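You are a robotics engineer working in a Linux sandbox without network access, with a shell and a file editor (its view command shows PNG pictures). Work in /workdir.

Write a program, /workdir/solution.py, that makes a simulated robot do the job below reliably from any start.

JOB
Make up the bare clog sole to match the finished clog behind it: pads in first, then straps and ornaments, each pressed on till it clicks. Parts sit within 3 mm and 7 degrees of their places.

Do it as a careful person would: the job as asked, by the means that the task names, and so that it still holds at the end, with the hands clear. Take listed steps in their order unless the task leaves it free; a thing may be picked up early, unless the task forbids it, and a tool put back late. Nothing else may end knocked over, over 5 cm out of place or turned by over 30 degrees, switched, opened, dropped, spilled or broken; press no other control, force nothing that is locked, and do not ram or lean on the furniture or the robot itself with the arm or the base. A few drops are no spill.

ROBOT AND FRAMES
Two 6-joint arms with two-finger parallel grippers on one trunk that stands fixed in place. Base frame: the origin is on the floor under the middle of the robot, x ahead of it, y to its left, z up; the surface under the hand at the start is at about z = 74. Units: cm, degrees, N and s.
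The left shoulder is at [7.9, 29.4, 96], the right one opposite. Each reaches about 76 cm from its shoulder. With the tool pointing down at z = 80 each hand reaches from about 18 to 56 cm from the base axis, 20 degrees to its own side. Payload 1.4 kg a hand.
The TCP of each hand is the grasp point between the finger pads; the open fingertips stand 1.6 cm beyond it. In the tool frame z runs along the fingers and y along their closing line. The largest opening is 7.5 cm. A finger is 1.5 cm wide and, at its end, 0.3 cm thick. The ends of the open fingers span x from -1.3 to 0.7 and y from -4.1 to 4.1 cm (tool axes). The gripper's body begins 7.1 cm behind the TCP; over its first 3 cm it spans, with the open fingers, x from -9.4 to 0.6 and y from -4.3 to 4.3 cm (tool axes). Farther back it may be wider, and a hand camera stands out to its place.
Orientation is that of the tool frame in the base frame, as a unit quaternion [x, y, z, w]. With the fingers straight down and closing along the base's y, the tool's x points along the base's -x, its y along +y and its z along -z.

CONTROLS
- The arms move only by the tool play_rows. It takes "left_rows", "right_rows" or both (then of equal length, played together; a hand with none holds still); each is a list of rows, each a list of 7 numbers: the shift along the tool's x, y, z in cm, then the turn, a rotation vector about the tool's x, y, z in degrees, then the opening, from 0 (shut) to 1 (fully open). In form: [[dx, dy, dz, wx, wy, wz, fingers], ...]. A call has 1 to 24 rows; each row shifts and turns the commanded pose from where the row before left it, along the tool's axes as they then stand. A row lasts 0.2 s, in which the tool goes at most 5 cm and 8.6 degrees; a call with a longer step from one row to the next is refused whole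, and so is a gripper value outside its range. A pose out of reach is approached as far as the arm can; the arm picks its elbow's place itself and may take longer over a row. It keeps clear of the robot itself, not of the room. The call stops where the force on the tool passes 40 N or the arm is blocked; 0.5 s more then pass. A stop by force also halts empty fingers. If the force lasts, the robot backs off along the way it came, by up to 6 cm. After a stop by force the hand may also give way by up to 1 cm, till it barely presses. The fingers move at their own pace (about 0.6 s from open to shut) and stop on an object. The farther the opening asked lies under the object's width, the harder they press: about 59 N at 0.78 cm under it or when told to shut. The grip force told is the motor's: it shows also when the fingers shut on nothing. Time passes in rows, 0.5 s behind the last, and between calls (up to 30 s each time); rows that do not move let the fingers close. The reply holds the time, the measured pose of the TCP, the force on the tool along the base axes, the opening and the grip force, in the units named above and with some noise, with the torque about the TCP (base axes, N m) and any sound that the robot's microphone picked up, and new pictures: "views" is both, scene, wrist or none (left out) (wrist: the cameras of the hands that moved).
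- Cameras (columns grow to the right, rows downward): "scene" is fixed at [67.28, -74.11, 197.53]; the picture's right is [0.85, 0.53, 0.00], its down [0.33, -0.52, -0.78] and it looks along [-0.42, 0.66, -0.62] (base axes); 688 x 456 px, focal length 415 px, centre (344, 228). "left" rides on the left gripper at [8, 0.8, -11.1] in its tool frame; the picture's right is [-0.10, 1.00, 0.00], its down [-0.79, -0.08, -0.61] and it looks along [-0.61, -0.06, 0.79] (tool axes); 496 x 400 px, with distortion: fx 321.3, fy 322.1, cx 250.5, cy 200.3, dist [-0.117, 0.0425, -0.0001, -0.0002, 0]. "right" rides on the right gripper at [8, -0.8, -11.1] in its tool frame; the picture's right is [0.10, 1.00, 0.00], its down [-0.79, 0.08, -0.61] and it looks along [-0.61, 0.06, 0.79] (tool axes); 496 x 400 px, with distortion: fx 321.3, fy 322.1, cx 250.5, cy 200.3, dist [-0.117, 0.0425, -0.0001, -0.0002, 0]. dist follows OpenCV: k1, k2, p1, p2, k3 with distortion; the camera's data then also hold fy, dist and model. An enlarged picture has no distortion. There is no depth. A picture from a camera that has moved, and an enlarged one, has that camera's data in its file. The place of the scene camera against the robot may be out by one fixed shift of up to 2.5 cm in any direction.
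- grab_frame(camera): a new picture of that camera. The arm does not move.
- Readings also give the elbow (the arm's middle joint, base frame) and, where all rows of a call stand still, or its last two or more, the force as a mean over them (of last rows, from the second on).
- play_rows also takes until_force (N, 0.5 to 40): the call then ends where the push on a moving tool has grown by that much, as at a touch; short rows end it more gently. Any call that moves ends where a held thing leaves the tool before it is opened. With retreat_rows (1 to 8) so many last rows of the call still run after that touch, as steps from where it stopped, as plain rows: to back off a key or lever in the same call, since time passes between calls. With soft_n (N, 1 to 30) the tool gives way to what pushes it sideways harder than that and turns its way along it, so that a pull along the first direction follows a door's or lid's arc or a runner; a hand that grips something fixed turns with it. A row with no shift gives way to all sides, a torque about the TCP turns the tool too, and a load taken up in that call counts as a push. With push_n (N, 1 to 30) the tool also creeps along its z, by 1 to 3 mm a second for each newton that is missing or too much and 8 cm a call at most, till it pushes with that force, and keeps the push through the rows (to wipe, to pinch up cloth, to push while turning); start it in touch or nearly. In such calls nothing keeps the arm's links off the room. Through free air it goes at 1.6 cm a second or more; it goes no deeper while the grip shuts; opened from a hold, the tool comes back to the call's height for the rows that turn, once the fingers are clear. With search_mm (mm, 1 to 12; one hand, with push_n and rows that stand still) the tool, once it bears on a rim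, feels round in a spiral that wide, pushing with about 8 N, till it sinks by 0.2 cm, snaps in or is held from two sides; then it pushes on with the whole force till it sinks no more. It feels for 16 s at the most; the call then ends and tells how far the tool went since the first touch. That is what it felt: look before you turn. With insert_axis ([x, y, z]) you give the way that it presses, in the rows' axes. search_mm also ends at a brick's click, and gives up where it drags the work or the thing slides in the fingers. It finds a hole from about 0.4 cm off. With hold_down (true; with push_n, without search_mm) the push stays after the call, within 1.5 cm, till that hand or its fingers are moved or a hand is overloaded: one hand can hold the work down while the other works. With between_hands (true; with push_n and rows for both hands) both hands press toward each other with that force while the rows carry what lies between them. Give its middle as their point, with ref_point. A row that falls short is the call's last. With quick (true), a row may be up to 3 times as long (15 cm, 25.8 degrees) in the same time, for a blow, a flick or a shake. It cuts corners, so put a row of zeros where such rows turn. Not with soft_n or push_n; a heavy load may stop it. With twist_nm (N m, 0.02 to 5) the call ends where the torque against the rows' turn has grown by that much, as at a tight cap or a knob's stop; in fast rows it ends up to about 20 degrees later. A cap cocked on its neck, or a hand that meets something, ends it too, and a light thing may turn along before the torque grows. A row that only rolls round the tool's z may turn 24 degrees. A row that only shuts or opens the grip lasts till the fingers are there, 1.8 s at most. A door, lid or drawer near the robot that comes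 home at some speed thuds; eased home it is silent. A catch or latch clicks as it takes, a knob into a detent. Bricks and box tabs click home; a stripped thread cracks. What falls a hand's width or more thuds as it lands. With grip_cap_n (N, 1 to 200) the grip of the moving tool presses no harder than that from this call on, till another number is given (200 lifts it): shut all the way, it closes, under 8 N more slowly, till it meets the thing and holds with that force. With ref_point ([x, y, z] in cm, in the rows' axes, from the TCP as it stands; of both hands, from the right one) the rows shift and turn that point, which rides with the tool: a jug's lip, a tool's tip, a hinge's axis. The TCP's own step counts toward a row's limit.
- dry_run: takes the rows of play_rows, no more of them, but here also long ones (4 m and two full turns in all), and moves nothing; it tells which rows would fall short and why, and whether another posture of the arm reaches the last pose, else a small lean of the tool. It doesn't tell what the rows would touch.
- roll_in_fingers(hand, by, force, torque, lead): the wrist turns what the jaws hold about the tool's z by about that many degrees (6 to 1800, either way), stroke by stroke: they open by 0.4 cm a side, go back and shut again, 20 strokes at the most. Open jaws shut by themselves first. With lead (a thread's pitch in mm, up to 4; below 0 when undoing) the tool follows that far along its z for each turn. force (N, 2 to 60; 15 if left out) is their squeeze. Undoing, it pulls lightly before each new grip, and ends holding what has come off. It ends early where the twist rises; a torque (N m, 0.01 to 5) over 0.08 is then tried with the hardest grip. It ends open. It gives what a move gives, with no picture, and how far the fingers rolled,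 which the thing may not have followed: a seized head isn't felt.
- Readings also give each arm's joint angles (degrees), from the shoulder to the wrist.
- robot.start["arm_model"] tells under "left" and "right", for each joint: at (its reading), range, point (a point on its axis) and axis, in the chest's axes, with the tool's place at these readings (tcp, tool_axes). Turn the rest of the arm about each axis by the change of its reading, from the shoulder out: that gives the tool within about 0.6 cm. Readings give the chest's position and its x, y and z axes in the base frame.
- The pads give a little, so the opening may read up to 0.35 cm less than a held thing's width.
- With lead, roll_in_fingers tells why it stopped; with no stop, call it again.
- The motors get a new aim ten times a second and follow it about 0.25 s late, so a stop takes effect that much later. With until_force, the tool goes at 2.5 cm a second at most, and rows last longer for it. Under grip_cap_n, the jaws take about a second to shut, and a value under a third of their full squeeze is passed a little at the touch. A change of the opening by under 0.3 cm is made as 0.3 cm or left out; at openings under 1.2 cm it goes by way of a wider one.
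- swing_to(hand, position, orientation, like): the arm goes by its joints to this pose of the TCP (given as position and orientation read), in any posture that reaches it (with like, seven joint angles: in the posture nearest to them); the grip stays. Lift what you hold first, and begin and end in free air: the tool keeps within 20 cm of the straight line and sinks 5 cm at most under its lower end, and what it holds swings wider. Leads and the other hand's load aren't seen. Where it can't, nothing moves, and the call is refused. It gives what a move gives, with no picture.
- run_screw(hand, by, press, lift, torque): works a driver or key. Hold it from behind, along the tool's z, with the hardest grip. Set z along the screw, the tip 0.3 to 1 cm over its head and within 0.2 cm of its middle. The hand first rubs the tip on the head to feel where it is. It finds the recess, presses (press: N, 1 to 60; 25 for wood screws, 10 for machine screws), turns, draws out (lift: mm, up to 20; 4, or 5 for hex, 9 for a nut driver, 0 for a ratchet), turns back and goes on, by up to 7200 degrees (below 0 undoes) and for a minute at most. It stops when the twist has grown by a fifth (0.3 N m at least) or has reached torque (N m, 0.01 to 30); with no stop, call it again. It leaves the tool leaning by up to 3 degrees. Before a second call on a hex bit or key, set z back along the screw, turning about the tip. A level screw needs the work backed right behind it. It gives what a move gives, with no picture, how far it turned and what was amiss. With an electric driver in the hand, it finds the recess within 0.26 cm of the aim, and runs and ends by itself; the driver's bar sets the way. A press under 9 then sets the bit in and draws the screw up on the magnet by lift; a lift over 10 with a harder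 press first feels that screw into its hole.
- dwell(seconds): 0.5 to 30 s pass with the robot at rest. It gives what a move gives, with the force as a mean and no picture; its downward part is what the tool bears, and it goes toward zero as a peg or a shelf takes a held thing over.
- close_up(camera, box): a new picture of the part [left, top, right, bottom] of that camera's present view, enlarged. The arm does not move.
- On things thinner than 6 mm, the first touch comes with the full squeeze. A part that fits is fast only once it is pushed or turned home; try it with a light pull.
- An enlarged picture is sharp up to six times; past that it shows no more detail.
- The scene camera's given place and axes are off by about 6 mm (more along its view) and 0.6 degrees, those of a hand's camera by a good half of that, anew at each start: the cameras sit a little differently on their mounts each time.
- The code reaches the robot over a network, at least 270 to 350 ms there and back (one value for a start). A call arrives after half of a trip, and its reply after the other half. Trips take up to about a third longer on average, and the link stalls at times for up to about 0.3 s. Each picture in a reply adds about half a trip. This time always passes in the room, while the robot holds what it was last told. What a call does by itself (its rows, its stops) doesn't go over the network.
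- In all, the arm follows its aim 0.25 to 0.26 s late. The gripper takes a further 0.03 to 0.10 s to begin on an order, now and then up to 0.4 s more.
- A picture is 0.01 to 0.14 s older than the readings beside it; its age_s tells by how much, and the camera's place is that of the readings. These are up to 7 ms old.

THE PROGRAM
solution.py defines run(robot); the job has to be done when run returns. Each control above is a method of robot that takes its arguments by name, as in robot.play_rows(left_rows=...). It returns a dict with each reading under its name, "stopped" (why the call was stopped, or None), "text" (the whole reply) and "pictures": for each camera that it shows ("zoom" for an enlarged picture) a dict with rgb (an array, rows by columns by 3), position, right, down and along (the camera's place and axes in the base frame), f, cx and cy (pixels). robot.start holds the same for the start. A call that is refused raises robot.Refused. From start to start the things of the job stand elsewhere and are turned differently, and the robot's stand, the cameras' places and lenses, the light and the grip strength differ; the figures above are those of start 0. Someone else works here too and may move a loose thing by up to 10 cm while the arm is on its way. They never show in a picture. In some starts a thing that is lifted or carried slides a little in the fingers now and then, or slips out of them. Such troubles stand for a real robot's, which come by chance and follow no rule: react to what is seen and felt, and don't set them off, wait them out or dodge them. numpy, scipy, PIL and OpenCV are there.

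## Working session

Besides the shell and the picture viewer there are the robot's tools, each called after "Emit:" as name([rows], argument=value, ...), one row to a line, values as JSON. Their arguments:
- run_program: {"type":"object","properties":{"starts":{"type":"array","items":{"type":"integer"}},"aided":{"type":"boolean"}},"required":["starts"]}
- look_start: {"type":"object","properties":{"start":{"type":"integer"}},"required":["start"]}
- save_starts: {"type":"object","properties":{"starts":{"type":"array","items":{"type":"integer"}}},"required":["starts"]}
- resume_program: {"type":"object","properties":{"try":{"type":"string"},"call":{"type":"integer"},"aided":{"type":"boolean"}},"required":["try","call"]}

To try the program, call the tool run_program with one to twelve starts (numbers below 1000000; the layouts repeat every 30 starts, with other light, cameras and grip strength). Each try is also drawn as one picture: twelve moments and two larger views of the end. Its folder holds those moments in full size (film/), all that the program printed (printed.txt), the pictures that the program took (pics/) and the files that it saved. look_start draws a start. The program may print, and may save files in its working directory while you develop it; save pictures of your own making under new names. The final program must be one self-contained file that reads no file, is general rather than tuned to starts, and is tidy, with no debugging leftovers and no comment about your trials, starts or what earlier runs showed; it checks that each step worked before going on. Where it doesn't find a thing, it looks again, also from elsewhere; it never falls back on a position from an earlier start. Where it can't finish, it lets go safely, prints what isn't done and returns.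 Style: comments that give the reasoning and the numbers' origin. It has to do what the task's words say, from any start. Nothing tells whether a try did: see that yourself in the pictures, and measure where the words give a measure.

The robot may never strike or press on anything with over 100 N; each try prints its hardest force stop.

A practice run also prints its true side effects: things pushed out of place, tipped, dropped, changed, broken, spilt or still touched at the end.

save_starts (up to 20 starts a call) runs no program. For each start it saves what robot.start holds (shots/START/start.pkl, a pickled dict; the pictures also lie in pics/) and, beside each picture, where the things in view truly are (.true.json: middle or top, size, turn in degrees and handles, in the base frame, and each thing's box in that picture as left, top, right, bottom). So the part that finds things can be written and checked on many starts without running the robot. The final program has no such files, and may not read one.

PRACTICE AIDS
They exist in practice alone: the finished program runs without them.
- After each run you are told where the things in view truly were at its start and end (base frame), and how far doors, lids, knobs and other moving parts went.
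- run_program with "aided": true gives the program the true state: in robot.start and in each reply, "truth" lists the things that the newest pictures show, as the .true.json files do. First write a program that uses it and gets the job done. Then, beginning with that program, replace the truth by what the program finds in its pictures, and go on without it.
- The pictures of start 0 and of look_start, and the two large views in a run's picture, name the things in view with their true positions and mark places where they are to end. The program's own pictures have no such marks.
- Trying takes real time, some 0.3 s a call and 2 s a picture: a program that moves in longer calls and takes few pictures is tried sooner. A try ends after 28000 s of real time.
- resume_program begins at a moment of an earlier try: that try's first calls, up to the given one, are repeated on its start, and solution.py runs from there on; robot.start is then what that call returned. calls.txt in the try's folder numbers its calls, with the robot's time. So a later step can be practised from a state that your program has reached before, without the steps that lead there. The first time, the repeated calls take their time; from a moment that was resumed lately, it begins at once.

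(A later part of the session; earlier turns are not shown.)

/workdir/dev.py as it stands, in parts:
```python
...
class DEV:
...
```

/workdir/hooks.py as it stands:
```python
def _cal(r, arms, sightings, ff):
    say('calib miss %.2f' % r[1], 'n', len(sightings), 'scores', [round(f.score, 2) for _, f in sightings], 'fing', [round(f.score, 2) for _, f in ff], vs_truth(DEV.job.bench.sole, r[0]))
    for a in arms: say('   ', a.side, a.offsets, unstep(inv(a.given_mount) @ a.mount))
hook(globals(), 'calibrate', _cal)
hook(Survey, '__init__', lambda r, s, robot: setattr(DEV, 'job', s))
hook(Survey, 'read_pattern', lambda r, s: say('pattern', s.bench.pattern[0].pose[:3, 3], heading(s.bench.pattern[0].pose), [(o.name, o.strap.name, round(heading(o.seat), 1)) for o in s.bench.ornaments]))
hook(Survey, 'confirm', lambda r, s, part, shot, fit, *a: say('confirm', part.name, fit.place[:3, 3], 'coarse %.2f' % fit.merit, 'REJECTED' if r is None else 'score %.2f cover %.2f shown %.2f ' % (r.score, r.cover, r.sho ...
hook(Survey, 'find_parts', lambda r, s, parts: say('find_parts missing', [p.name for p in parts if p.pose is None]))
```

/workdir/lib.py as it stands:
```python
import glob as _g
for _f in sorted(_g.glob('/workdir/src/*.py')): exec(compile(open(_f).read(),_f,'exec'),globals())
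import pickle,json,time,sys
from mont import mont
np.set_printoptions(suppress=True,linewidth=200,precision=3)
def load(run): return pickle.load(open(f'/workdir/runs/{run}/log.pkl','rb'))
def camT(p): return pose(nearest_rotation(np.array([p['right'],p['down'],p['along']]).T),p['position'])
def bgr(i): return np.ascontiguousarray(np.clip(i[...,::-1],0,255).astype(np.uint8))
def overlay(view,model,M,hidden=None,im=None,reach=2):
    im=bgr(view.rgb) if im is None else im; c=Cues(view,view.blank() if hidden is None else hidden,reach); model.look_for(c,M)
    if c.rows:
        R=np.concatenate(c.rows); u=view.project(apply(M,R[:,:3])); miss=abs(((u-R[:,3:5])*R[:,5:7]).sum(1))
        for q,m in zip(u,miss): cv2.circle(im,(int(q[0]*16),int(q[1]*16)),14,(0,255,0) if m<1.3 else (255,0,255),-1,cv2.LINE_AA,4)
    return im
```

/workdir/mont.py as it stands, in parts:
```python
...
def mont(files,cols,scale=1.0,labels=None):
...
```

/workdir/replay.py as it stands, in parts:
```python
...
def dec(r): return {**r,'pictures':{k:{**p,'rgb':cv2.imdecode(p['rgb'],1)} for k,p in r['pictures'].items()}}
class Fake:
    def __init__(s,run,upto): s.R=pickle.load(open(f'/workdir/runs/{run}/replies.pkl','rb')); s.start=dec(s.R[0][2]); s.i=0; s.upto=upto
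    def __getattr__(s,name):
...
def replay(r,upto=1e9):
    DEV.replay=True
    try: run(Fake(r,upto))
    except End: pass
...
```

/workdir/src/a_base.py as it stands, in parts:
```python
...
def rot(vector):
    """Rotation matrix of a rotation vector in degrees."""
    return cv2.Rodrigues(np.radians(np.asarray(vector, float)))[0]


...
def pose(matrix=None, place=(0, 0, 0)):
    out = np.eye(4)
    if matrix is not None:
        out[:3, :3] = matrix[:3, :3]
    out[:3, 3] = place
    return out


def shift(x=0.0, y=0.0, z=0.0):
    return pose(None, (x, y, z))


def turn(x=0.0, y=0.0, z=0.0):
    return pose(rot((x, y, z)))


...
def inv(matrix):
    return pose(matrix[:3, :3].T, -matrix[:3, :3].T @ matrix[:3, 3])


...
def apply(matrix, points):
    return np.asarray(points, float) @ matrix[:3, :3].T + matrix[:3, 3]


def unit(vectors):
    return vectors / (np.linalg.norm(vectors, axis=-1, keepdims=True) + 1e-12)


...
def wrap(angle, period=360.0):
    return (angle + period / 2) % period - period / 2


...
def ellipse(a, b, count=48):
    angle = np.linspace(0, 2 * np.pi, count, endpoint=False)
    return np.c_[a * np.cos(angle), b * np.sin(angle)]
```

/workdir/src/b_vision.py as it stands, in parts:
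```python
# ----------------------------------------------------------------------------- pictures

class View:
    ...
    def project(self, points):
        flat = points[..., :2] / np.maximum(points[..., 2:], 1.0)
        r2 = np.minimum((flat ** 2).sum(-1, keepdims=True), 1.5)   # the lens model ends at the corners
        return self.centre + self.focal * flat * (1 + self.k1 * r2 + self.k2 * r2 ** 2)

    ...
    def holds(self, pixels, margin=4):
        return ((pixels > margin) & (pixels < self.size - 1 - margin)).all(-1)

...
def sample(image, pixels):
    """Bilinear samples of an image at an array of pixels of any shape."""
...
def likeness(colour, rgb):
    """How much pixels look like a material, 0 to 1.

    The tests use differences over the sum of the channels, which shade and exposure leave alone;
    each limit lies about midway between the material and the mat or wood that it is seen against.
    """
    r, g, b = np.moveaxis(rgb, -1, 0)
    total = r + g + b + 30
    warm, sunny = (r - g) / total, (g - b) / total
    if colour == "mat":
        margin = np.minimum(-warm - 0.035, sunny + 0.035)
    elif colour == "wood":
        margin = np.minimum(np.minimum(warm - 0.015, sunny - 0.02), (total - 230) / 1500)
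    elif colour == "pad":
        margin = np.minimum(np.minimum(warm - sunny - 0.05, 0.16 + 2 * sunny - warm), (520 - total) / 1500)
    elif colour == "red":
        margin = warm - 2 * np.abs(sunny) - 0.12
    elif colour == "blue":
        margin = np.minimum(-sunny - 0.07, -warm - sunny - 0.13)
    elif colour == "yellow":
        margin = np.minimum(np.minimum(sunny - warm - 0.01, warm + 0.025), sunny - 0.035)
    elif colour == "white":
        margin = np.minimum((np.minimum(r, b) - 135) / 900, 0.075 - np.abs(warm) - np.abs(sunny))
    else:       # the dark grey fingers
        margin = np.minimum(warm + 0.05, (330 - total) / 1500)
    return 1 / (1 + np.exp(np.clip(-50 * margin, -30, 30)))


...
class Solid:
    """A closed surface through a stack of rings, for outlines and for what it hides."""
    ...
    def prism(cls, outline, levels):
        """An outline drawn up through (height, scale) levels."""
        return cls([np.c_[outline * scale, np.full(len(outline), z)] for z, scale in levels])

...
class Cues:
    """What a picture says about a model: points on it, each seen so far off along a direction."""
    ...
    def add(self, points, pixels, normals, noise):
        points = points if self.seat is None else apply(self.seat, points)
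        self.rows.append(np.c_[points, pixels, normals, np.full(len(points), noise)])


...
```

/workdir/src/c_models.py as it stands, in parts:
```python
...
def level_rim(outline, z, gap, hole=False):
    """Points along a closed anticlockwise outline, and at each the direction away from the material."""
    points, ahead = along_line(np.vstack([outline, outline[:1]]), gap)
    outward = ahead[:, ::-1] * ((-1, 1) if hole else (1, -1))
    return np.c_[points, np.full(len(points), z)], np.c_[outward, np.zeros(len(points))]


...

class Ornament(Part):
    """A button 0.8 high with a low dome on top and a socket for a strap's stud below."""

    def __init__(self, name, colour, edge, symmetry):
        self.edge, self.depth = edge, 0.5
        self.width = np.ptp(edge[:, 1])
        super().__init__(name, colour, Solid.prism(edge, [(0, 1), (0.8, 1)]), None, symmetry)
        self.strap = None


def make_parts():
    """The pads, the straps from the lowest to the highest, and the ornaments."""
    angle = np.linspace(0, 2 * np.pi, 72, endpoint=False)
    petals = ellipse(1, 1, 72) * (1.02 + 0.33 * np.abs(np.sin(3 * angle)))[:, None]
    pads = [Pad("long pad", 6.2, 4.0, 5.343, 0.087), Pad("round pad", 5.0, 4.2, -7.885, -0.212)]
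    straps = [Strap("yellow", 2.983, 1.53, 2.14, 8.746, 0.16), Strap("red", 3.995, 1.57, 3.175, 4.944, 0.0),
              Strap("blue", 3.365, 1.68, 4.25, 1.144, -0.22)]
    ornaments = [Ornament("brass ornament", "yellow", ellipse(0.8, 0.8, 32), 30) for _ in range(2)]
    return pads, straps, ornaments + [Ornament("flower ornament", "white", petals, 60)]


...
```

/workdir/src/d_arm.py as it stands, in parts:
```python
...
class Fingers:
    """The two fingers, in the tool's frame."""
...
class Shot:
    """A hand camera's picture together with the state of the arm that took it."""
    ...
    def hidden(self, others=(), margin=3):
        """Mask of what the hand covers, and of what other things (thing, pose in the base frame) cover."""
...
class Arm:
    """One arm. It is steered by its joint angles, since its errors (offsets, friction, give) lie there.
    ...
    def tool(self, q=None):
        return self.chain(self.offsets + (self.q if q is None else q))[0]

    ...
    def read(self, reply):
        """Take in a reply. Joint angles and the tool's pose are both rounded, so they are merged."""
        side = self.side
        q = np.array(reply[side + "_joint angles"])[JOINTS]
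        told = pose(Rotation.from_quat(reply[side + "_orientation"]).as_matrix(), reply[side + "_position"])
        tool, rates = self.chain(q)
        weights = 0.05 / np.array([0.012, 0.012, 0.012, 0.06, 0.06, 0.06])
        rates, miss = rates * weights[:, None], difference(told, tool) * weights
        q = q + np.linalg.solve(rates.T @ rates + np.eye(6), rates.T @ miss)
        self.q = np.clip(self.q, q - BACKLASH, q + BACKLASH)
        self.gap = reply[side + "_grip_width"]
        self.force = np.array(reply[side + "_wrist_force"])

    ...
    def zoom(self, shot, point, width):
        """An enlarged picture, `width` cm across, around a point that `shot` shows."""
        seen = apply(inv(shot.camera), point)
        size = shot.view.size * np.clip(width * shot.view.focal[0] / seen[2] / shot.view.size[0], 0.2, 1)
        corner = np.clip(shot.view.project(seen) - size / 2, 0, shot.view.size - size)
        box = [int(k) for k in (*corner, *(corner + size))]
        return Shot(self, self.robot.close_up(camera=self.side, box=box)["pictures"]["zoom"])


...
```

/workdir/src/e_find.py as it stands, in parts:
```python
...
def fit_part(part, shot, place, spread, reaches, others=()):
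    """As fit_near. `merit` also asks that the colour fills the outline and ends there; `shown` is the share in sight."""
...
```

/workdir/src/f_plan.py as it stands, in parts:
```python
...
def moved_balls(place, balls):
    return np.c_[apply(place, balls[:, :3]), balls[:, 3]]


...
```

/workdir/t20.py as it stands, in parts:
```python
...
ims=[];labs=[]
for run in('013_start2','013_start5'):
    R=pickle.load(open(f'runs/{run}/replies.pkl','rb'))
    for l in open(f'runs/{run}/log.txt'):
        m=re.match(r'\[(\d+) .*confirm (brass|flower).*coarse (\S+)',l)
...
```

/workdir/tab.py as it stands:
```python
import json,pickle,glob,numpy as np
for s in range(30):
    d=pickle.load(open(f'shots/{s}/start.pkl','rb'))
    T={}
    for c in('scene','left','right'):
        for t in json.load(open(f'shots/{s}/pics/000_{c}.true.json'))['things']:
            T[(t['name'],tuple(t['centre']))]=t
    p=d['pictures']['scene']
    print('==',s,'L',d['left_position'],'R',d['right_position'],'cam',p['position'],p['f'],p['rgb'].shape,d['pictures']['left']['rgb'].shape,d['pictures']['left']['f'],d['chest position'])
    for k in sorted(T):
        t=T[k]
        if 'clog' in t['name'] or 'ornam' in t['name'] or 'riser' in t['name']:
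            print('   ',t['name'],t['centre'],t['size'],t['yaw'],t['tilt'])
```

View /workdir/v/a.png

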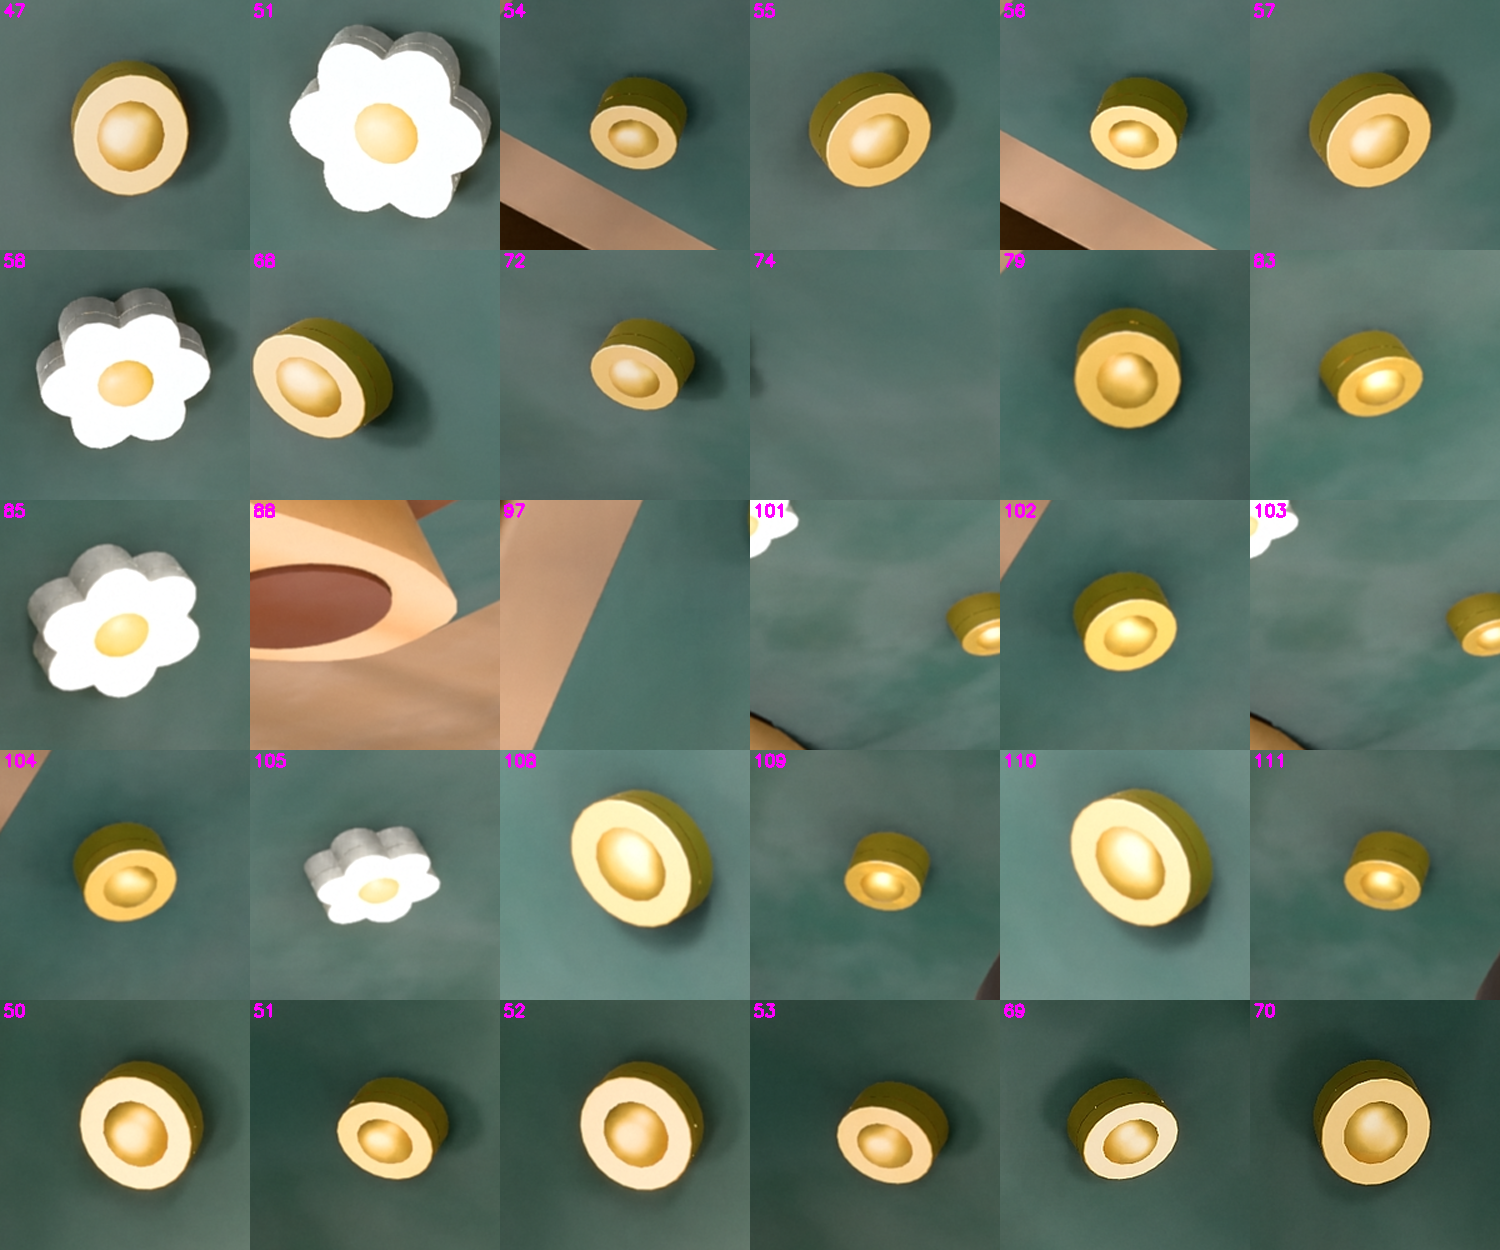

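```bash
cd /workdir && cat > t21.py <<'E'
from replay import *
import io,contextlib
from scipy.optimize import least_squares
prof=[];ims=[]
for run in('013_start2','013_start5'):
  DEV.fits=[];DEV.replies=[]
  with contextlib.redirect_stdout(io.StringIO()): replay(run,112)
  for n,thing,shot,f,hid in DEV.fits:
    if not isinstance(thing,Ornament) or DEV.replies[n][0]!='close_up' or f.score<.2 or thing.strap is None: continue
    v=shot.view; place=shift(*f.place[:3,3])
    M=inv(shot.camera)@place
    # rectify the plane z=.8
    g=np.arange(-2,2,.01); X,Y=np.meshgrid(g,g)
    u=v.project(apply(M,np.dstack([X,Y,X*0+.8])))
    if not v.holds(u).all(): continue
    im=sample(v.rgb,u); 
    lum=im[...,0]; top=np.median(lum[200-68:200-55,190:210]); m=(lum>(np.percentile(lum,92)*.5+np.percentile(lum,50)*.5+ (25 if 'flow' in thing.name else 10))).astype(np.uint8)
    c=max(cv2.findContours(m,cv2.RETR_EXTERNAL,cv2.CHAIN_APPROX_NONE)[0],key=len); mo=cv2.moments(c); cx,cy=mo['m10']/mo['m00'],mo['m01']/mo['m00']
    p=(c[:,0]-(cx,cy))*.01; r=np.hypot(*p.T)+.005; a=np.degrees(np.arctan2(p[:,1],p[:,0]))
    eye=apply(inv(M),(0,0,0)); off=np.degrees(np.arctan2(np.hypot(*eye[:2]),eye[2]))
    if 'flow' in thing.name:
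        ph=np.degrees(np.angle((r*np.exp(6j*np.radians(a))).sum()))/6
        aa=abs(wrap(a-ph,60)); pr=[np.median(r[abs(aa-k)<1.2]) for k in range(0,31,3)]
        print(run,n,'off %.0f'%off,np.round(pr,3),'norm',np.round(np.array(pr)/pr[0]*1.35,3))
    else:
        # side: extent of the olive band towards the eye
        d=unit(eye[:2]); t=np.arange(0.5,2.2,.005); P=np.array([cx,cy])*.01-2+t[:,None]*d
        col=sample(v.rgb,v.project(apply(M,np.c_[P,t*0+.8]))[None])[0]; y=(col[:,1]-col[:,2])/(col.sum(1)+30)
        out=y[-20:].mean(); side=y[(t>r.mean()+.05)&(t<r.mean()+.12)].mean(); e=t[np.where(y>(out+side)/2)[0].max()]
        print(run,n,'off %.0f'%off,'r %.3f +-%.3f'%(r.mean(),r.std()),'h %.3f'%((e-r.mean())*(eye[2]-.8)/(np.hypot(*eye[:2])-e)*.8/r.mean()))
E
python3 t21.py
```

```text
013_start2 46 off 15 r 0.857 +-0.011 h 0.899
013_start2 46 off 15 r 0.857 +-0.011 h 0.881
013_start2 47 off 15 r 0.845 +-0.004 h 0.797
013_start2 48 off 15 r 0.857 +-0.011 h 0.899
013_start2 48 off 15 r 0.857 +-0.011 h 0.881
013_start2 49 off 15 r 0.844 +-0.003 h 0.798
013_start2 50 off 24 [1.48 1.48 1.47 1.44 1.41 1.37 1.33 1.29 1.25 1.22 1.21] norm [1.35 1.35 1.34 1.31 1.28 1.25 1.21 1.18 1.14 1.11 1.1 ]
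013_start2 50 off 24 [1.48 1.48 1.47 1.44 1.41 1.37 1.33 1.29 1.25 1.22 1.21] norm [1.35 1.35 1.34 1.31 1.28 1.25 1.21 1.17 1.14 1.11 1.1 ]
013_start2 51 off 24 [1.5  1.49 1.48 1.46 1.43 1.4  1.35 1.31 1.25 1.2  1.17] norm [1.35 1.34 1.33 1.31 1.28 1.26 1.22 1.18 1.13 1.08 1.05]
013_start2 54 off 44 r 0.745 +-0.360 h 1.698
013_start2 55 off 33 r 0.847 +-0.004 h 0.805
013_start2 55 off 33 r 0.856 +-0.011 h 0.797
013_start2 55 off 33 r 0.856 +-0.011 h 0.797
013_start2 55 off 44 r 1.080 +-0.591 h 0.905
013_start2 55 off 44 r 1.085 +-0.591 h 0.896
013_start2 56 off 44 r 1.128 +-0.593 h 0.636
013_start2 57 off 33 r 0.847 +-0.004 h 0.813
013_start2 57 off 35 [1.46 1.45 1.44 1.42 1.39 1.35 1.31 1.26 1.22 1.19 1.18] norm [1.35 1.35 1.34 1.31 1.29 1.25 1.21 1.17 1.13 1.11 1.1 ]
013_start2 57 off 35 [1.45 1.45 1.44 1.42 1.39 1.35 1.31 1.26 1.22 1.19 1.18] norm [1.35 1.34 1.34 1.31 1.29 1.25 1.21 1.17 1.13 1.1  1.09]
013_start2 58 off 35 [1.51 1.5  1.49 1.47 1.44 1.4  1.36 1.31 1.26 1.21 1.18] norm [1.35 1.34 1.34 1.32 1.29 1.26 1.22 1.18 1.13 1.08 1.06]
013_start2 67 off 37 r 0.854 +-0.011 h 0.839
013_start2 67 off 37 r 0.854 +-0.010 h 0.839
013_start2 68 off 37 r 0.837 +-0.004 h 0.836
013_start2 68 off 37 r 0.854 +-0.011 h 0.839
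013_start2 68 off 37 r 0.854 +-0.010 h 0.839
013_start2 69 off 37 r 0.836 +-0.004 h 0.839
013_start2 72 off 45 r 0.828 +-0.006 h 0.817
013_start2 72 off 45 r 0.856 +-0.017 h 0.755
013_start2 72 off 45 r 0.856 +-0.017 h 0.755
013_start2 73 off 45 r 0.829 +-0.007 h 0.816
013_start2 79 off 25 r 0.846 +-0.004 h 0.805
013_start2 79 off 25 r 0.873 +-0.005 h 0.782
013_start2 79 off 25 r 0.873 +-0.005 h 0.781
013_start2 80 off 25 r 0.846 +-0.004 h 0.792Traceback (most recent call last):
  File "/workdir/t21.py", line 18, in <module>
    c=max(cv2.findContours(m,cv2.RETR_EXTERNAL,cv2.CHAIN_APPROX_NONE)[0],key=len); mo=cv2.moments(c); cx,cy=mo['m10']/mo['m00'],mo['m01']/mo['m00']
ValueError: max() iterable argument is empty
```

```bash
cd /workdir && python3 - <<'E'
import json,glob,collections
S=collections.defaultdict(set)
for f in glob.glob('shots/*/pics/*.true.json')+glob.glob('shots/*/*.true.json'):
    d=json.load(open(f)); L=d if isinstance(d,list) else d.get('things',d)
    for t in L: S[t['name']].add(str(t.get('size')))
for k,v in S.items(): print(k,v)
print(L[0])
E
```

```text
bare clog sole {'[25.0, 9.5, 3.4]'}
round clog pad {'[5.0, 4.2, 0.8]'}
long clog pad {'[6.2, 4.0, 0.8]'}
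yellow clog strap {'[2.0, 6.4, 4.4]'}
brass ornament {'[1.6, 1.6, 0.9]'}
red clog strap {'[2.0, 8.4, 5.5]'}
flower ornament {'[2.7, 2.7, 0.9]'}
blue clog strap {'[2.0, 7.1, 6.7]'}
red tape gun {'[30.7, 12.5, 5.8]'}
knob rose {'[3.2, 3.2, 0.8]'}
small brown carton right bottom flap {'None'}
small brown carton back bottom flap {'None'}
finished clog {'[25.0, 9.5, 9.6]'}
keyhole shield {'[2.4, 3.4, 0.8]'}
pattern riser {'[28.0, 12.5, 4.0]'}
snib slide {'[2.8, 2.2, 2.0]'}
latch bolt {'[12.5, 2.8, 1.8]'}
dead bolt {'[9.9, 2.8, 2.5]'}
thumb nut {'[2.3, 2.3, 1.3]'}
latch follower {'[2.6, 4.1, 2.2]'}
small brown carton right wall {'None'}
small brown carton back wall {'None'}
small brown carton back top flap {'None'}
small brown carton right top flap {'None'}
green lever plate {'[6.3, 2.6, 0.4]'}
{'name': 'bare clog sole', 'centre': [47.1, 15.9, 75.7], 'size': [25.0, 9.5, 3.4], 'yaw': -84.0, 'tilt': 0, 'foot_top_z': [74.0, 77.4], 'box': [-7, 208, 138, 274]}
```

```bash
cd /workdir && python3 - <<'E'
import re
s=open('src/c_models.py').read()
old=s[s.index('class Ornament(Part):'):s.index('def make_parts')]
new='''class Ornament(Part):
    """A button 0.8 high with a low dome on top and a socket for a strap's stud below."""

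    def __init__(self, name, colour, edge, symmetry):
        self.depth, self.width = 0.5, np.ptp(edge[:, 1])
        super().__init__(name, colour, Solid.prism(edge, [(0, 1), (0.8, 1)]), None, symmetry)
        self.rims = level_rim(edge, 0.8, 0.1), level_rim(ellipse(0.46, 0.46), 0.8, 0.15, hole=True)
        self.strap = None

    def look_for(self, cues, seen_at):
        """Its sides are dim, but its flat top is brighter than both its dome and all around it."""
        for rim in self.rims:
            cues.rim(*rim, seen_at, "bright")


'''
s=s.replace(old,new).replace("(1.02 + 0.33 * np.abs","(1.15 + 0.34 * np.abs").replace("ellipse(0.8, 0.8, 32), 30)","ellipse(0.835, 0.835, 32), 30)")
open('src/c_models.py','w').write(s)
s=open('src/b_vision.py').read()
s=s.replace('''    else:       # the dark grey fingers''','''    elif colour == "bright":
        margin = np.minimum(warm + 0.04, (r - 130) / 900)
    else:       # the dark grey fingers''')
open('src/b_vision.py','w').write(s)
E
cat > t22.py <<'E'
from replay import *
import io,contextlib,re
parts=make_parts()[2]
rows=[];ims=[]
for run in('013_start2','013_start5'):
    DEV.fits=[];DEV.replies=[]
    with contextlib.redirect_stdout(io.StringIO()): replay(run,40)
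    job=DEV.job; R=pickle.load(open(f'runs/{run}/replies.pkl','rb')); L=[l for l in open(f'runs/{run}/log.txt')]
    seen=set()
    for n,(nm,kw,r) in enumerate(R):
        if n<41: continue
        for a in job.arms:
            if a.side+'_position' in r: a.read(r)
        for l in L:
            m=re.match(r'\[%d .*confirm (brass|flower) ornament \[(.*?)\] coarse (\S+)'%n,l)
            if not m or m[2] in seen: continue
            seen.add(m[2]); arm=job.left if kw['camera']=='left' else job.right
            z=Shot(arm,dec(r)['pictures']['zoom']); part=parts[0 if m[1]=='brass' else 2]
            fs=[fit_part(part,z,shift(*map(float,m[2].split()))@turn(z=s),(.5,.4,1,15),(12,8,5,3,2)) for s in ((0,) if m[1]=='brass' else (0,20,40))]
            f=max(fs,key=lambda f:f.merit)
            c=Cues(z.view,z.hidden(),2); part.look_for(c,f.pose); out=[]
            for rw in c.rows:
                u=z.view.project(apply(f.pose,rw[:,:3])); out.append(np.median(((rw[:,3:5]-u)*rw[:,5:7]).sum(1))*f.pose[2,3]/z.view.focal[0] if len(rw) else 0)
            print(run,n,m[1],m[3],f.place[:3,3],'score %.2f cover %.2f'%(f.score,f.cover),np.array(out))
            if len(ims)<12 and f.score>.2: ims.append(overlay(z.view,part,f.pose,z.hidden())[80:320,128:368])
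cv2.imwrite('v/a.png',mont(ims,6))
E
python3 t22.py 2>&1 | tail -50
```

```text
013_start2 47 brass 0.74 [41.4  15.79 74.46] score 0.76 cover 0.90 [ 0.   -0.03]
013_start2 48 brass 0.38 [ 51.81 -39.75  74.15] score 0.20 cover 0.48 [-0.01 -0.05]
013_start2 51 flower 0.54 [39.7   5.97 74.34] score 0.88 cover 0.79 [-0.   -0.03]
013_start2 54 brass 0.76 [ 30.17 -10.89  74.43] score 0.87 cover 0.95 [ 0.01 -0.02]
013_start2 55 brass 0.72 [41.29 15.71 74.48] score 0.77 cover 0.94 [ 0.   -0.03]
013_start2 58 flower 0.63 [39.65  5.89 74.36] score 0.89 cover 0.72 [ 0.   -0.03]
013_start2 68 brass 0.78 [41.38 16.15 74.18] score 0.83 cover 0.92 [-0.   -0.02]
013_start2 72 brass 0.76 [41.14 16.25 74.  ] score 0.80 cover 0.93 [-0.   -0.03]
013_start2 74 flower 0.60 [40.    5.57 73.98] score 0.21 cover 0.52 [-0.  0.]
013_start2 75 flower 0.49 [21.25 12.8  74.  ] score 0.00 cover 0.59 [0 0]
013_start2 79 brass 0.82 [ 29.94 -11.05  74.44] score 0.79 cover 0.97 [ 0.   -0.03]
013_start2 83 brass 0.79 [41.02 15.22 74.33] score 0.79 cover 0.92 [ 0.   -0.04]
013_start2 85 flower 0.60 [39.34  5.6  74.21] score 0.96 cover 0.83 [ 0.   -0.02]
013_start2 88 flower 0.57 [72.55 48.76 73.92] score 0.14 cover 0.71 [0. 0.]
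013_start2 93 brass 0.37 [ 68.15 -39.87  74.14] score 0.20 cover 0.53 [ 0.01 -0.02]
013_start2 97 brass 0.74 [ 29.83 -11.35  74.28] score 0.85 cover 0.93 [ 0.   -0.01]
013_start2 101 brass 0.81 [40.77 15.22 74.22] score 0.77 cover 0.93 [ 0.01 -0.04]
013_start2 102 brass 0.56 [ 29.7  -11.16  74.44] score 0.90 cover 0.96 [ 0.   -0.02]
013_start2 105 flower 0.55 [39.09  5.49 74.26] score 0.95 cover 0.89 [0. 0.]
013_start2 108 brass 0.77 [ 29.93 -10.69  74.42] score 0.82 cover 0.93 [ 0.   -0.03]
013_start2 109 brass 0.76 [41.09 15.84 74.24] score 0.77 cover 0.93 [ 0.01 -0.04]
013_start2 112 flower 0.46 [39.35  6.   74.24] score 0.92 cover 0.81 [ 0.   -0.01]
013_start5 50 brass 0.74 [21.44  4.85 74.4 ] score 0.83 cover 0.91 [ 0.   -0.03]
013_start5 51 brass 0.66 [22.88 -7.92 74.43] score 0.92 cover 0.93 [ 0.   -0.02]
013_start5 54 flower 0.39 [ 24.38 -16.01  74.31] score 0.94 cover 0.61 [ 0.   -0.02]
013_start5 69 brass 0.85 [21.25  4.34 74.18] score 0.85 cover 0.95 [ 0.   -0.03]
013_start5 70 brass 0.82 [22.74 -8.44 74.17] score 0.77 cover 0.96 [-0.   -0.03]
013_start5 73 flower 0.42 [ 24.25 -16.28  74.05] score 0.83 cover 0.80 [-0.   -0.03]
013_start5 76 flower 0.40 [65.75 56.09 73.73] score 0.37 cover 0.40 [ 0.01 -0.02]
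013_start5 87 brass 0.79 [22.5  -8.71 74.04] score 0.85 cover 0.98 [-0.   -0.02]
013_start5 89 flower 0.59 [ 24.04 -16.5   73.93] score 0.89 cover 0.70 [-0.   -0.03]
013_start5 92 brass 0.82 [22.73 -8.17 74.34] score 0.73 cover 0.94 [ 0.   -0.03]
013_start5 93 brass 0.57 [21.25  4.64 74.37] score 0.82 cover 0.95 [ 0.   -0.03]
013_start5 99 brass 0.75 [22.64 -7.58 74.22] score 0.89 cover 0.95 [ 0.   -0.02]
013_start5 100 brass 0.49 [21.27  5.15 74.27] score 0.89 cover 0.94 [ 0.   -0.02]
013_start5 103 flower 0.36 [ 24.19 -15.76  73.97] score 0.95 cover 0.53 [-0.   -0.02]
```

```bash
cd /workdir && sed -i 's/ellipse(0.46, 0.46)/ellipse(0.485, 0.485)/; s/(1.15 + 0.34 \* np.abs/(1.158 + 0.34 * np.abs/; s/ellipse(0.835, 0.835, 32)/ellipse(0.84, 0.84, 32)/' src/c_models.py && grep -h -A3 "TEXT" runs/013_start*/log.txt | cut -c1-260 | head -20; cat > t23.py <<'E'
from replay import *
for run in('013_start2','013_start5'):
    R=pickle.load(open(f'runs/{run}/replies.pkl','rb'))
    class F: start=dec(R[0][2])
    arms={s:Arm(F,s) for s in('left','right')}
    for n,(nm,kw,r) in enumerate(R):
        if nm=='play_rows':
            s=[k for k in kw if k.endswith('_rows')][0][:-5]; a=arms[s]; a.read(r); T=a.tool()
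            B=moved_balls(T,Fingers(1).balls); i=np.argmin(np.hypot(B[:,0],B[:,1])-B[:,3]); j=np.argmin(np.hypot(B[:,0]-6,abs(B[:,1])-30)-B[:,3])
            if 'body' in r['text'] or B[:,0].min()<14: print(run,n,s,'BODY' if 'body' in r['text'] else '',a.q.round(0),'mast',B[i].round(1),'base',B[j].round(1))
print({k:v for k,v in R[0][2].items() if k not in('pictures','truth','text','arm_model')}); print(R[0][2]['arm_model']['left'])
E
python3 t23.py
```

```text
[114 151s]    TEXT left hand out of reach, approached as far as the arm can: row 9 (row 9: the arm would meet the robot's body; short by 0.6 cm and 1.0 degrees)
[114 151s] EXC Traceback (most recent call last):
  File "solution.py", line 1342, in run
    try: _run(Rec(robot))
013_start2 99 right  [ 13. -18. 131.  68.  93.  -0.] mast [ 11.4 -29.1 105.3   2.3] base [ 11.4 -29.1 105.3   2.3]
013_start2 114 left BODY [ 27. -21. 134.  68.  90.   3.] mast [ 17.   21.  101.    1.6] base [  9.4  27.6 104.6   2.3]
013_start5 8 left  [ 60. -18. 131.  47. 110.  94.] mast [  9.4   3.  102.2   2.3] base [ 15.2  12.1 113.2   4. ]
013_start5 10 left  [ 78. -15. 132.  53. 124.  51.] mast [  8.4   9.4 111.3   4. ] base [ 3.4 14.4 97.7  2.3]
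013_start5 30 right  [ 76.   7. 115.  38. 120.  33.] mast [ 8.2 -5.7 96.7  2.3] base [ 8.2 -5.7 96.7  2.3]
013_start5 85 right  [ 12. -17. 131.  65.  90.   2.] mast [ 11.9 -28.4 104.5   2.3] base [ 11.9 -28.4 104.5   2.3]
013_start5 97 left  [ 28. -23. 134.  69.  89.   2.] mast [ 16.3  20.8 101.6   1.6] base [  9.   27.8 105.1   2.3]
{'stopped': None, 'time_s': 0.0, 'left_position': [32.06, 9.04, 96.89], 'left_orientation': [0.003, 1.0, -0.005, 0.001], 'left_wrist_force': [0.0, 0.1, -1.1], 'left_wrist_torque': [0.0, -0.01, 0.02], 'left_grip_width': 7.5, 'left_finger_force': 0.1, 'left_joint angles': [34.3, 21.3, 0.0, 81.8, 76.5, 89.6, 34.1], 'left_elbow': [15.62, 23.5, 120.59], 'right_position': [36.02, -22.67, 96.71], 'right_orientation': [-0.001, 1.0, 0.004, 0.001], 'right_wrist_force': [0.3, 0.0, -0.3], 'right_wrist_torque': [0.02, -0.02, -0.01], 'right_grip_width': 7.5, 'right_finger_force': 0.0, 'right_joint angles': [11.8, 17.4, 0.0, 87.4, 75.0, 89.5, 11.7], 'right_elbow': [15.69, -28.01, 121.21], 'chest position': [0.0, -0.01, 96.0], 'chest axes': [[1.0, -0.0004, 0.0], [0.0004, 1.0, 0.0], [0.0, 0.0, 1.0]]}
{'at': [34.34, 21.26, 0.0, 81.79, 76.51, 89.57, 34.1], 'range': [[-148.0, 173.0], [-88.0, 118.0], [0.0, 0.0], [2.0, 175.0], [-88.0, 88.0], [2.0, 178.0], [-118.0, 118.0]], 'point': [[6.0, 30.0, -4.09], [7.65, 28.87, 0.0], [7.65, 28.87, 0.0], [15.55, 23.47, 24.6], [36.38, 9.24, 24.92], [39.69, 6.98, 17.55], [36.44, 9.17, 13.99]], 'axis': [[0.0, 0.0, -1.0], [0.5642, 0.8257, 0.0], [0.0, 0.0, 0.0], [0.5642, 0.8257, 0.0], [0.5642, 0.8257, 0.0], [0.8256, -0.5641, 0.0077], [-0.0021, 0.0105, 0.9999]], 'slides': [False, False, False, False, False, False, False], 'tcp': [32.06, 9.05, 0.88], 'tool_axes': [[-1.0, 0.0043, -0.0022], [0.0043, 0.9999, -0.0105], [0.0021, -0.0105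, -0.9999]]}
```

```bash
cd /workdir && cat > t24.py <<'E'
from replay import *
for run,n,s in(('013_start2',114,'left'),('013_start5',97,'left'),('013_start2',99,'right')):
    R=pickle.load(open(f'runs/{run}/replies.pkl','rb'))
    class F: start=dec(R[0][2])
    a=Arm(F,s); r=R[n][2]; a.read(r); T=a.tool(); c=apply(T,(8.7,0,-12)); e=np.array(r[s+'_elbow']); 
    sh=a.points[0]+rot(a.axes[0]*(a.q[0]-a.zero[0]))@(a.points[1]-a.points[0])
    d=unit(e-sh); t=(c-sh)@d; print(run,n,sh,e,c,'along',t,'dist',np.linalg.norm(c-sh-t*d))
E
python3 t24.py; python3 tab.py | head -40; python3 - <<'E'
import cv2
im=cv2.imread('/workdir/shots/3/pics/000_scene.png') if __import__('os').path.exists('/workdir/shots/3/pics/000_scene.png') else None
print(None if im is None else im.shape)
cv2.imwrite('/workdir/v/a.png',cv2.resize(im[130:456,150:560],None,fx=3,fy=3,interpolation=cv2.INTER_CUBIC))
E
```

```text
013_start2 114 [ 7.8  29.07 96.01] [ -0.71  33.4  120.62] [  9.41  27.61 104.62] along 7.266774593889859 dist 5.0998116892239365
013_start5 97 [ 7.76 29.02 96.  ] [ -1.2   33.89 120.38] [  8.94  27.79 105.07] along 7.739154990910906 dist 5.022482562687875
013_start2 99 [  7.93 -29.56  96.01] [ -0.11 -31.39 121.11] [ 11.43 -29.08 105.29] along 7.720356529685431 dist 6.243226901806392
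== 0 L [34.75, 19.01, 96.84] R [30.32, -13.71, 99.87] cam [ 67.28 -74.11 197.53] 415.2 (456, 688, 3) (400, 496, 3) 321.3 [-0.01, -0.01, 96.0]
    bare clog sole [45.8, 13.5, 75.7] [25.0, 9.5, 3.4] -10.0 0
    blue clog strap [41.3, 27.6, 77.4] [2.0, 7.1, 6.7] -69.0 0
    brass ornament [39.5, -7.8, 74.4] [1.6, 1.6, 0.9] -108.0 0
    brass ornament [43.0, 3.9, 74.4] [1.6, 1.6, 0.9] -127.0 0
    finished clog [72.8, 15.5, 82.8] [25.0, 9.5, 9.6] -90.0 0
    flower ornament [37.0, 2.9, 74.4] [2.7, 2.7, 0.9] -54.0 0
    long clog pad [46.4, -9.4, 74.4] [6.2, 4.0, 0.8] -95.0 0
    pattern riser [72.8, 15.5, 76.0] [28.0, 12.5, 4.0] -90.0 0
    red clog strap [44.7, 34.5, 76.8] [2.0, 8.4, 5.5] -86.0 0
    round clog pad [58.7, -0.8, 74.4] [5.0, 4.2, 0.8] -137.0 0
    yellow clog strap [55.4, 28.0, 76.2] [2.0, 6.4, 4.4] -60.0 0
== 1 L [30.38, 25.07, 96.84] R [27.34, -1.9, 99.3] cam [ 65.85 133.54 201.31] 341.7 (456, 688, 3) (400, 496, 3) 321.3 [-0.01, 0.01, 95.99]
    bare clog sole [47.3, 17.7, 75.7] [25.0, 9.5, 3.4] 84.0 0
    blue clog strap [37.7, 37.7, 77.4] [2.0, 7.1, 6.7] -121.0 0
    brass ornament [30.7, 18.0, 74.4] [1.6, 1.6, 0.9] -82.0 0
    brass ornament [36.1, 0.5, 74.4] [1.6, 1.6, 0.9] -118.0 0
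    finished clog [67.8, 15.5, 82.8] [25.0, 9.5, 9.6] -90.0 0
    flower ornament [41.3, 1.1, 74.4] [2.7, 2.7, 0.9] 4.0 0
    long clog pad [30.4, 4.1, 74.4] [6.2, 4.0, 0.8] -77.0 0
    pattern riser [67.8, 15.5, 76.0] [28.0, 12.5, 4.0] -90.0 0
    red clog strap [49.7, 43.5, 76.8] [2.0, 8.4, 5.5] -51.0 0
    round clog pad [37.1, 7.6, 74.4] [5.0, 4.2, 0.8] -87.0 0
    yellow clog strap [58.3, 35.0, 76.2] [2.0, 6.4, 4.4] -113.0 0
== 2 L [33.4, 21.25, 96.73] R [26.54, -8.02, 102.66] cam [ 29.96 -63.69 164.76] 359.1 (456, 688, 3) (400, 496, 3) 321.3 [-0.0, -0.02, 96.01]
    bare clog sole [51.8, 14.2, 75.7] [25.0, 9.5, 3.4] -95.0 0
    blue clog strap [35.2, 36.0, 77.4] [2.0, 7.1, 6.7] -82.0 0
    brass ornament [29.7, -11.1, 74.4] [1.6, 1.6, 0.9] -75.0 0
    brass ornament [41.0, 15.6, 74.4] [1.6, 1.6, 0.9] -118.0 0
    finished clog [67.8, 15.5, 82.8] [25.0, 9.5, 9.6] -90.0 0
    flower ornament [39.2, 5.7, 74.4] [2.7, 2.7, 0.9] -68.0 0
    long clog pad [40.2, -3.3, 74.4] [6.2, 4.0, 0.8] 89.0 0
    pattern riser [67.8, 15.5, 76.0] [28.0, 12.5, 4.0] -90.0 0
    red clog strap [44.4, 43.6, 75.0] [2.0, 8.4, 5.5] 112.0 90
    round clog pad [46.9, -5.7, 74.4] [5.0, 4.2, 0.8] -81.0 0
    yellow clog strap [54.7, 33.4, 75.0] [2.0, 6.4, 4.4] -125.0 90
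== 3 L [24.18, 48.83, 100.22] R [31.91, -9.44, 96.73] cam [ 68.33 -17.47 196.6 ] 270.7 (456, 688, 3) (400, 496, 3) 321.3 [0.0, -0.0, 96.0]
    bare clog sole [49.9, 17.8, 75.7] [25.0, 9.5, 3.4] -83.0 0
    blue clog strap [35.2, 25.7, 77.4] [2.0, 7.1, 6.7] -87.0 0
    brass ornament [34.2, 9.1, 74.4] [1.6, 1.6, 0.9] -104.0 0
(456, 688, 3)Traceback (most recent call last):
  File "/workdir/tab.py", line 13, in <module>
    print('   ',t['name'],t['centre'],t['size'],t['yaw'],t['tilt'])
    ~~~~~^^^^^^^^^^^^^^^^^^^^^^^^^^^^^^^^^^^^^^^^^^^^^^^^^^^^^^^^^^
BrokenPipeError: [Errno 32] Broken pipe
```

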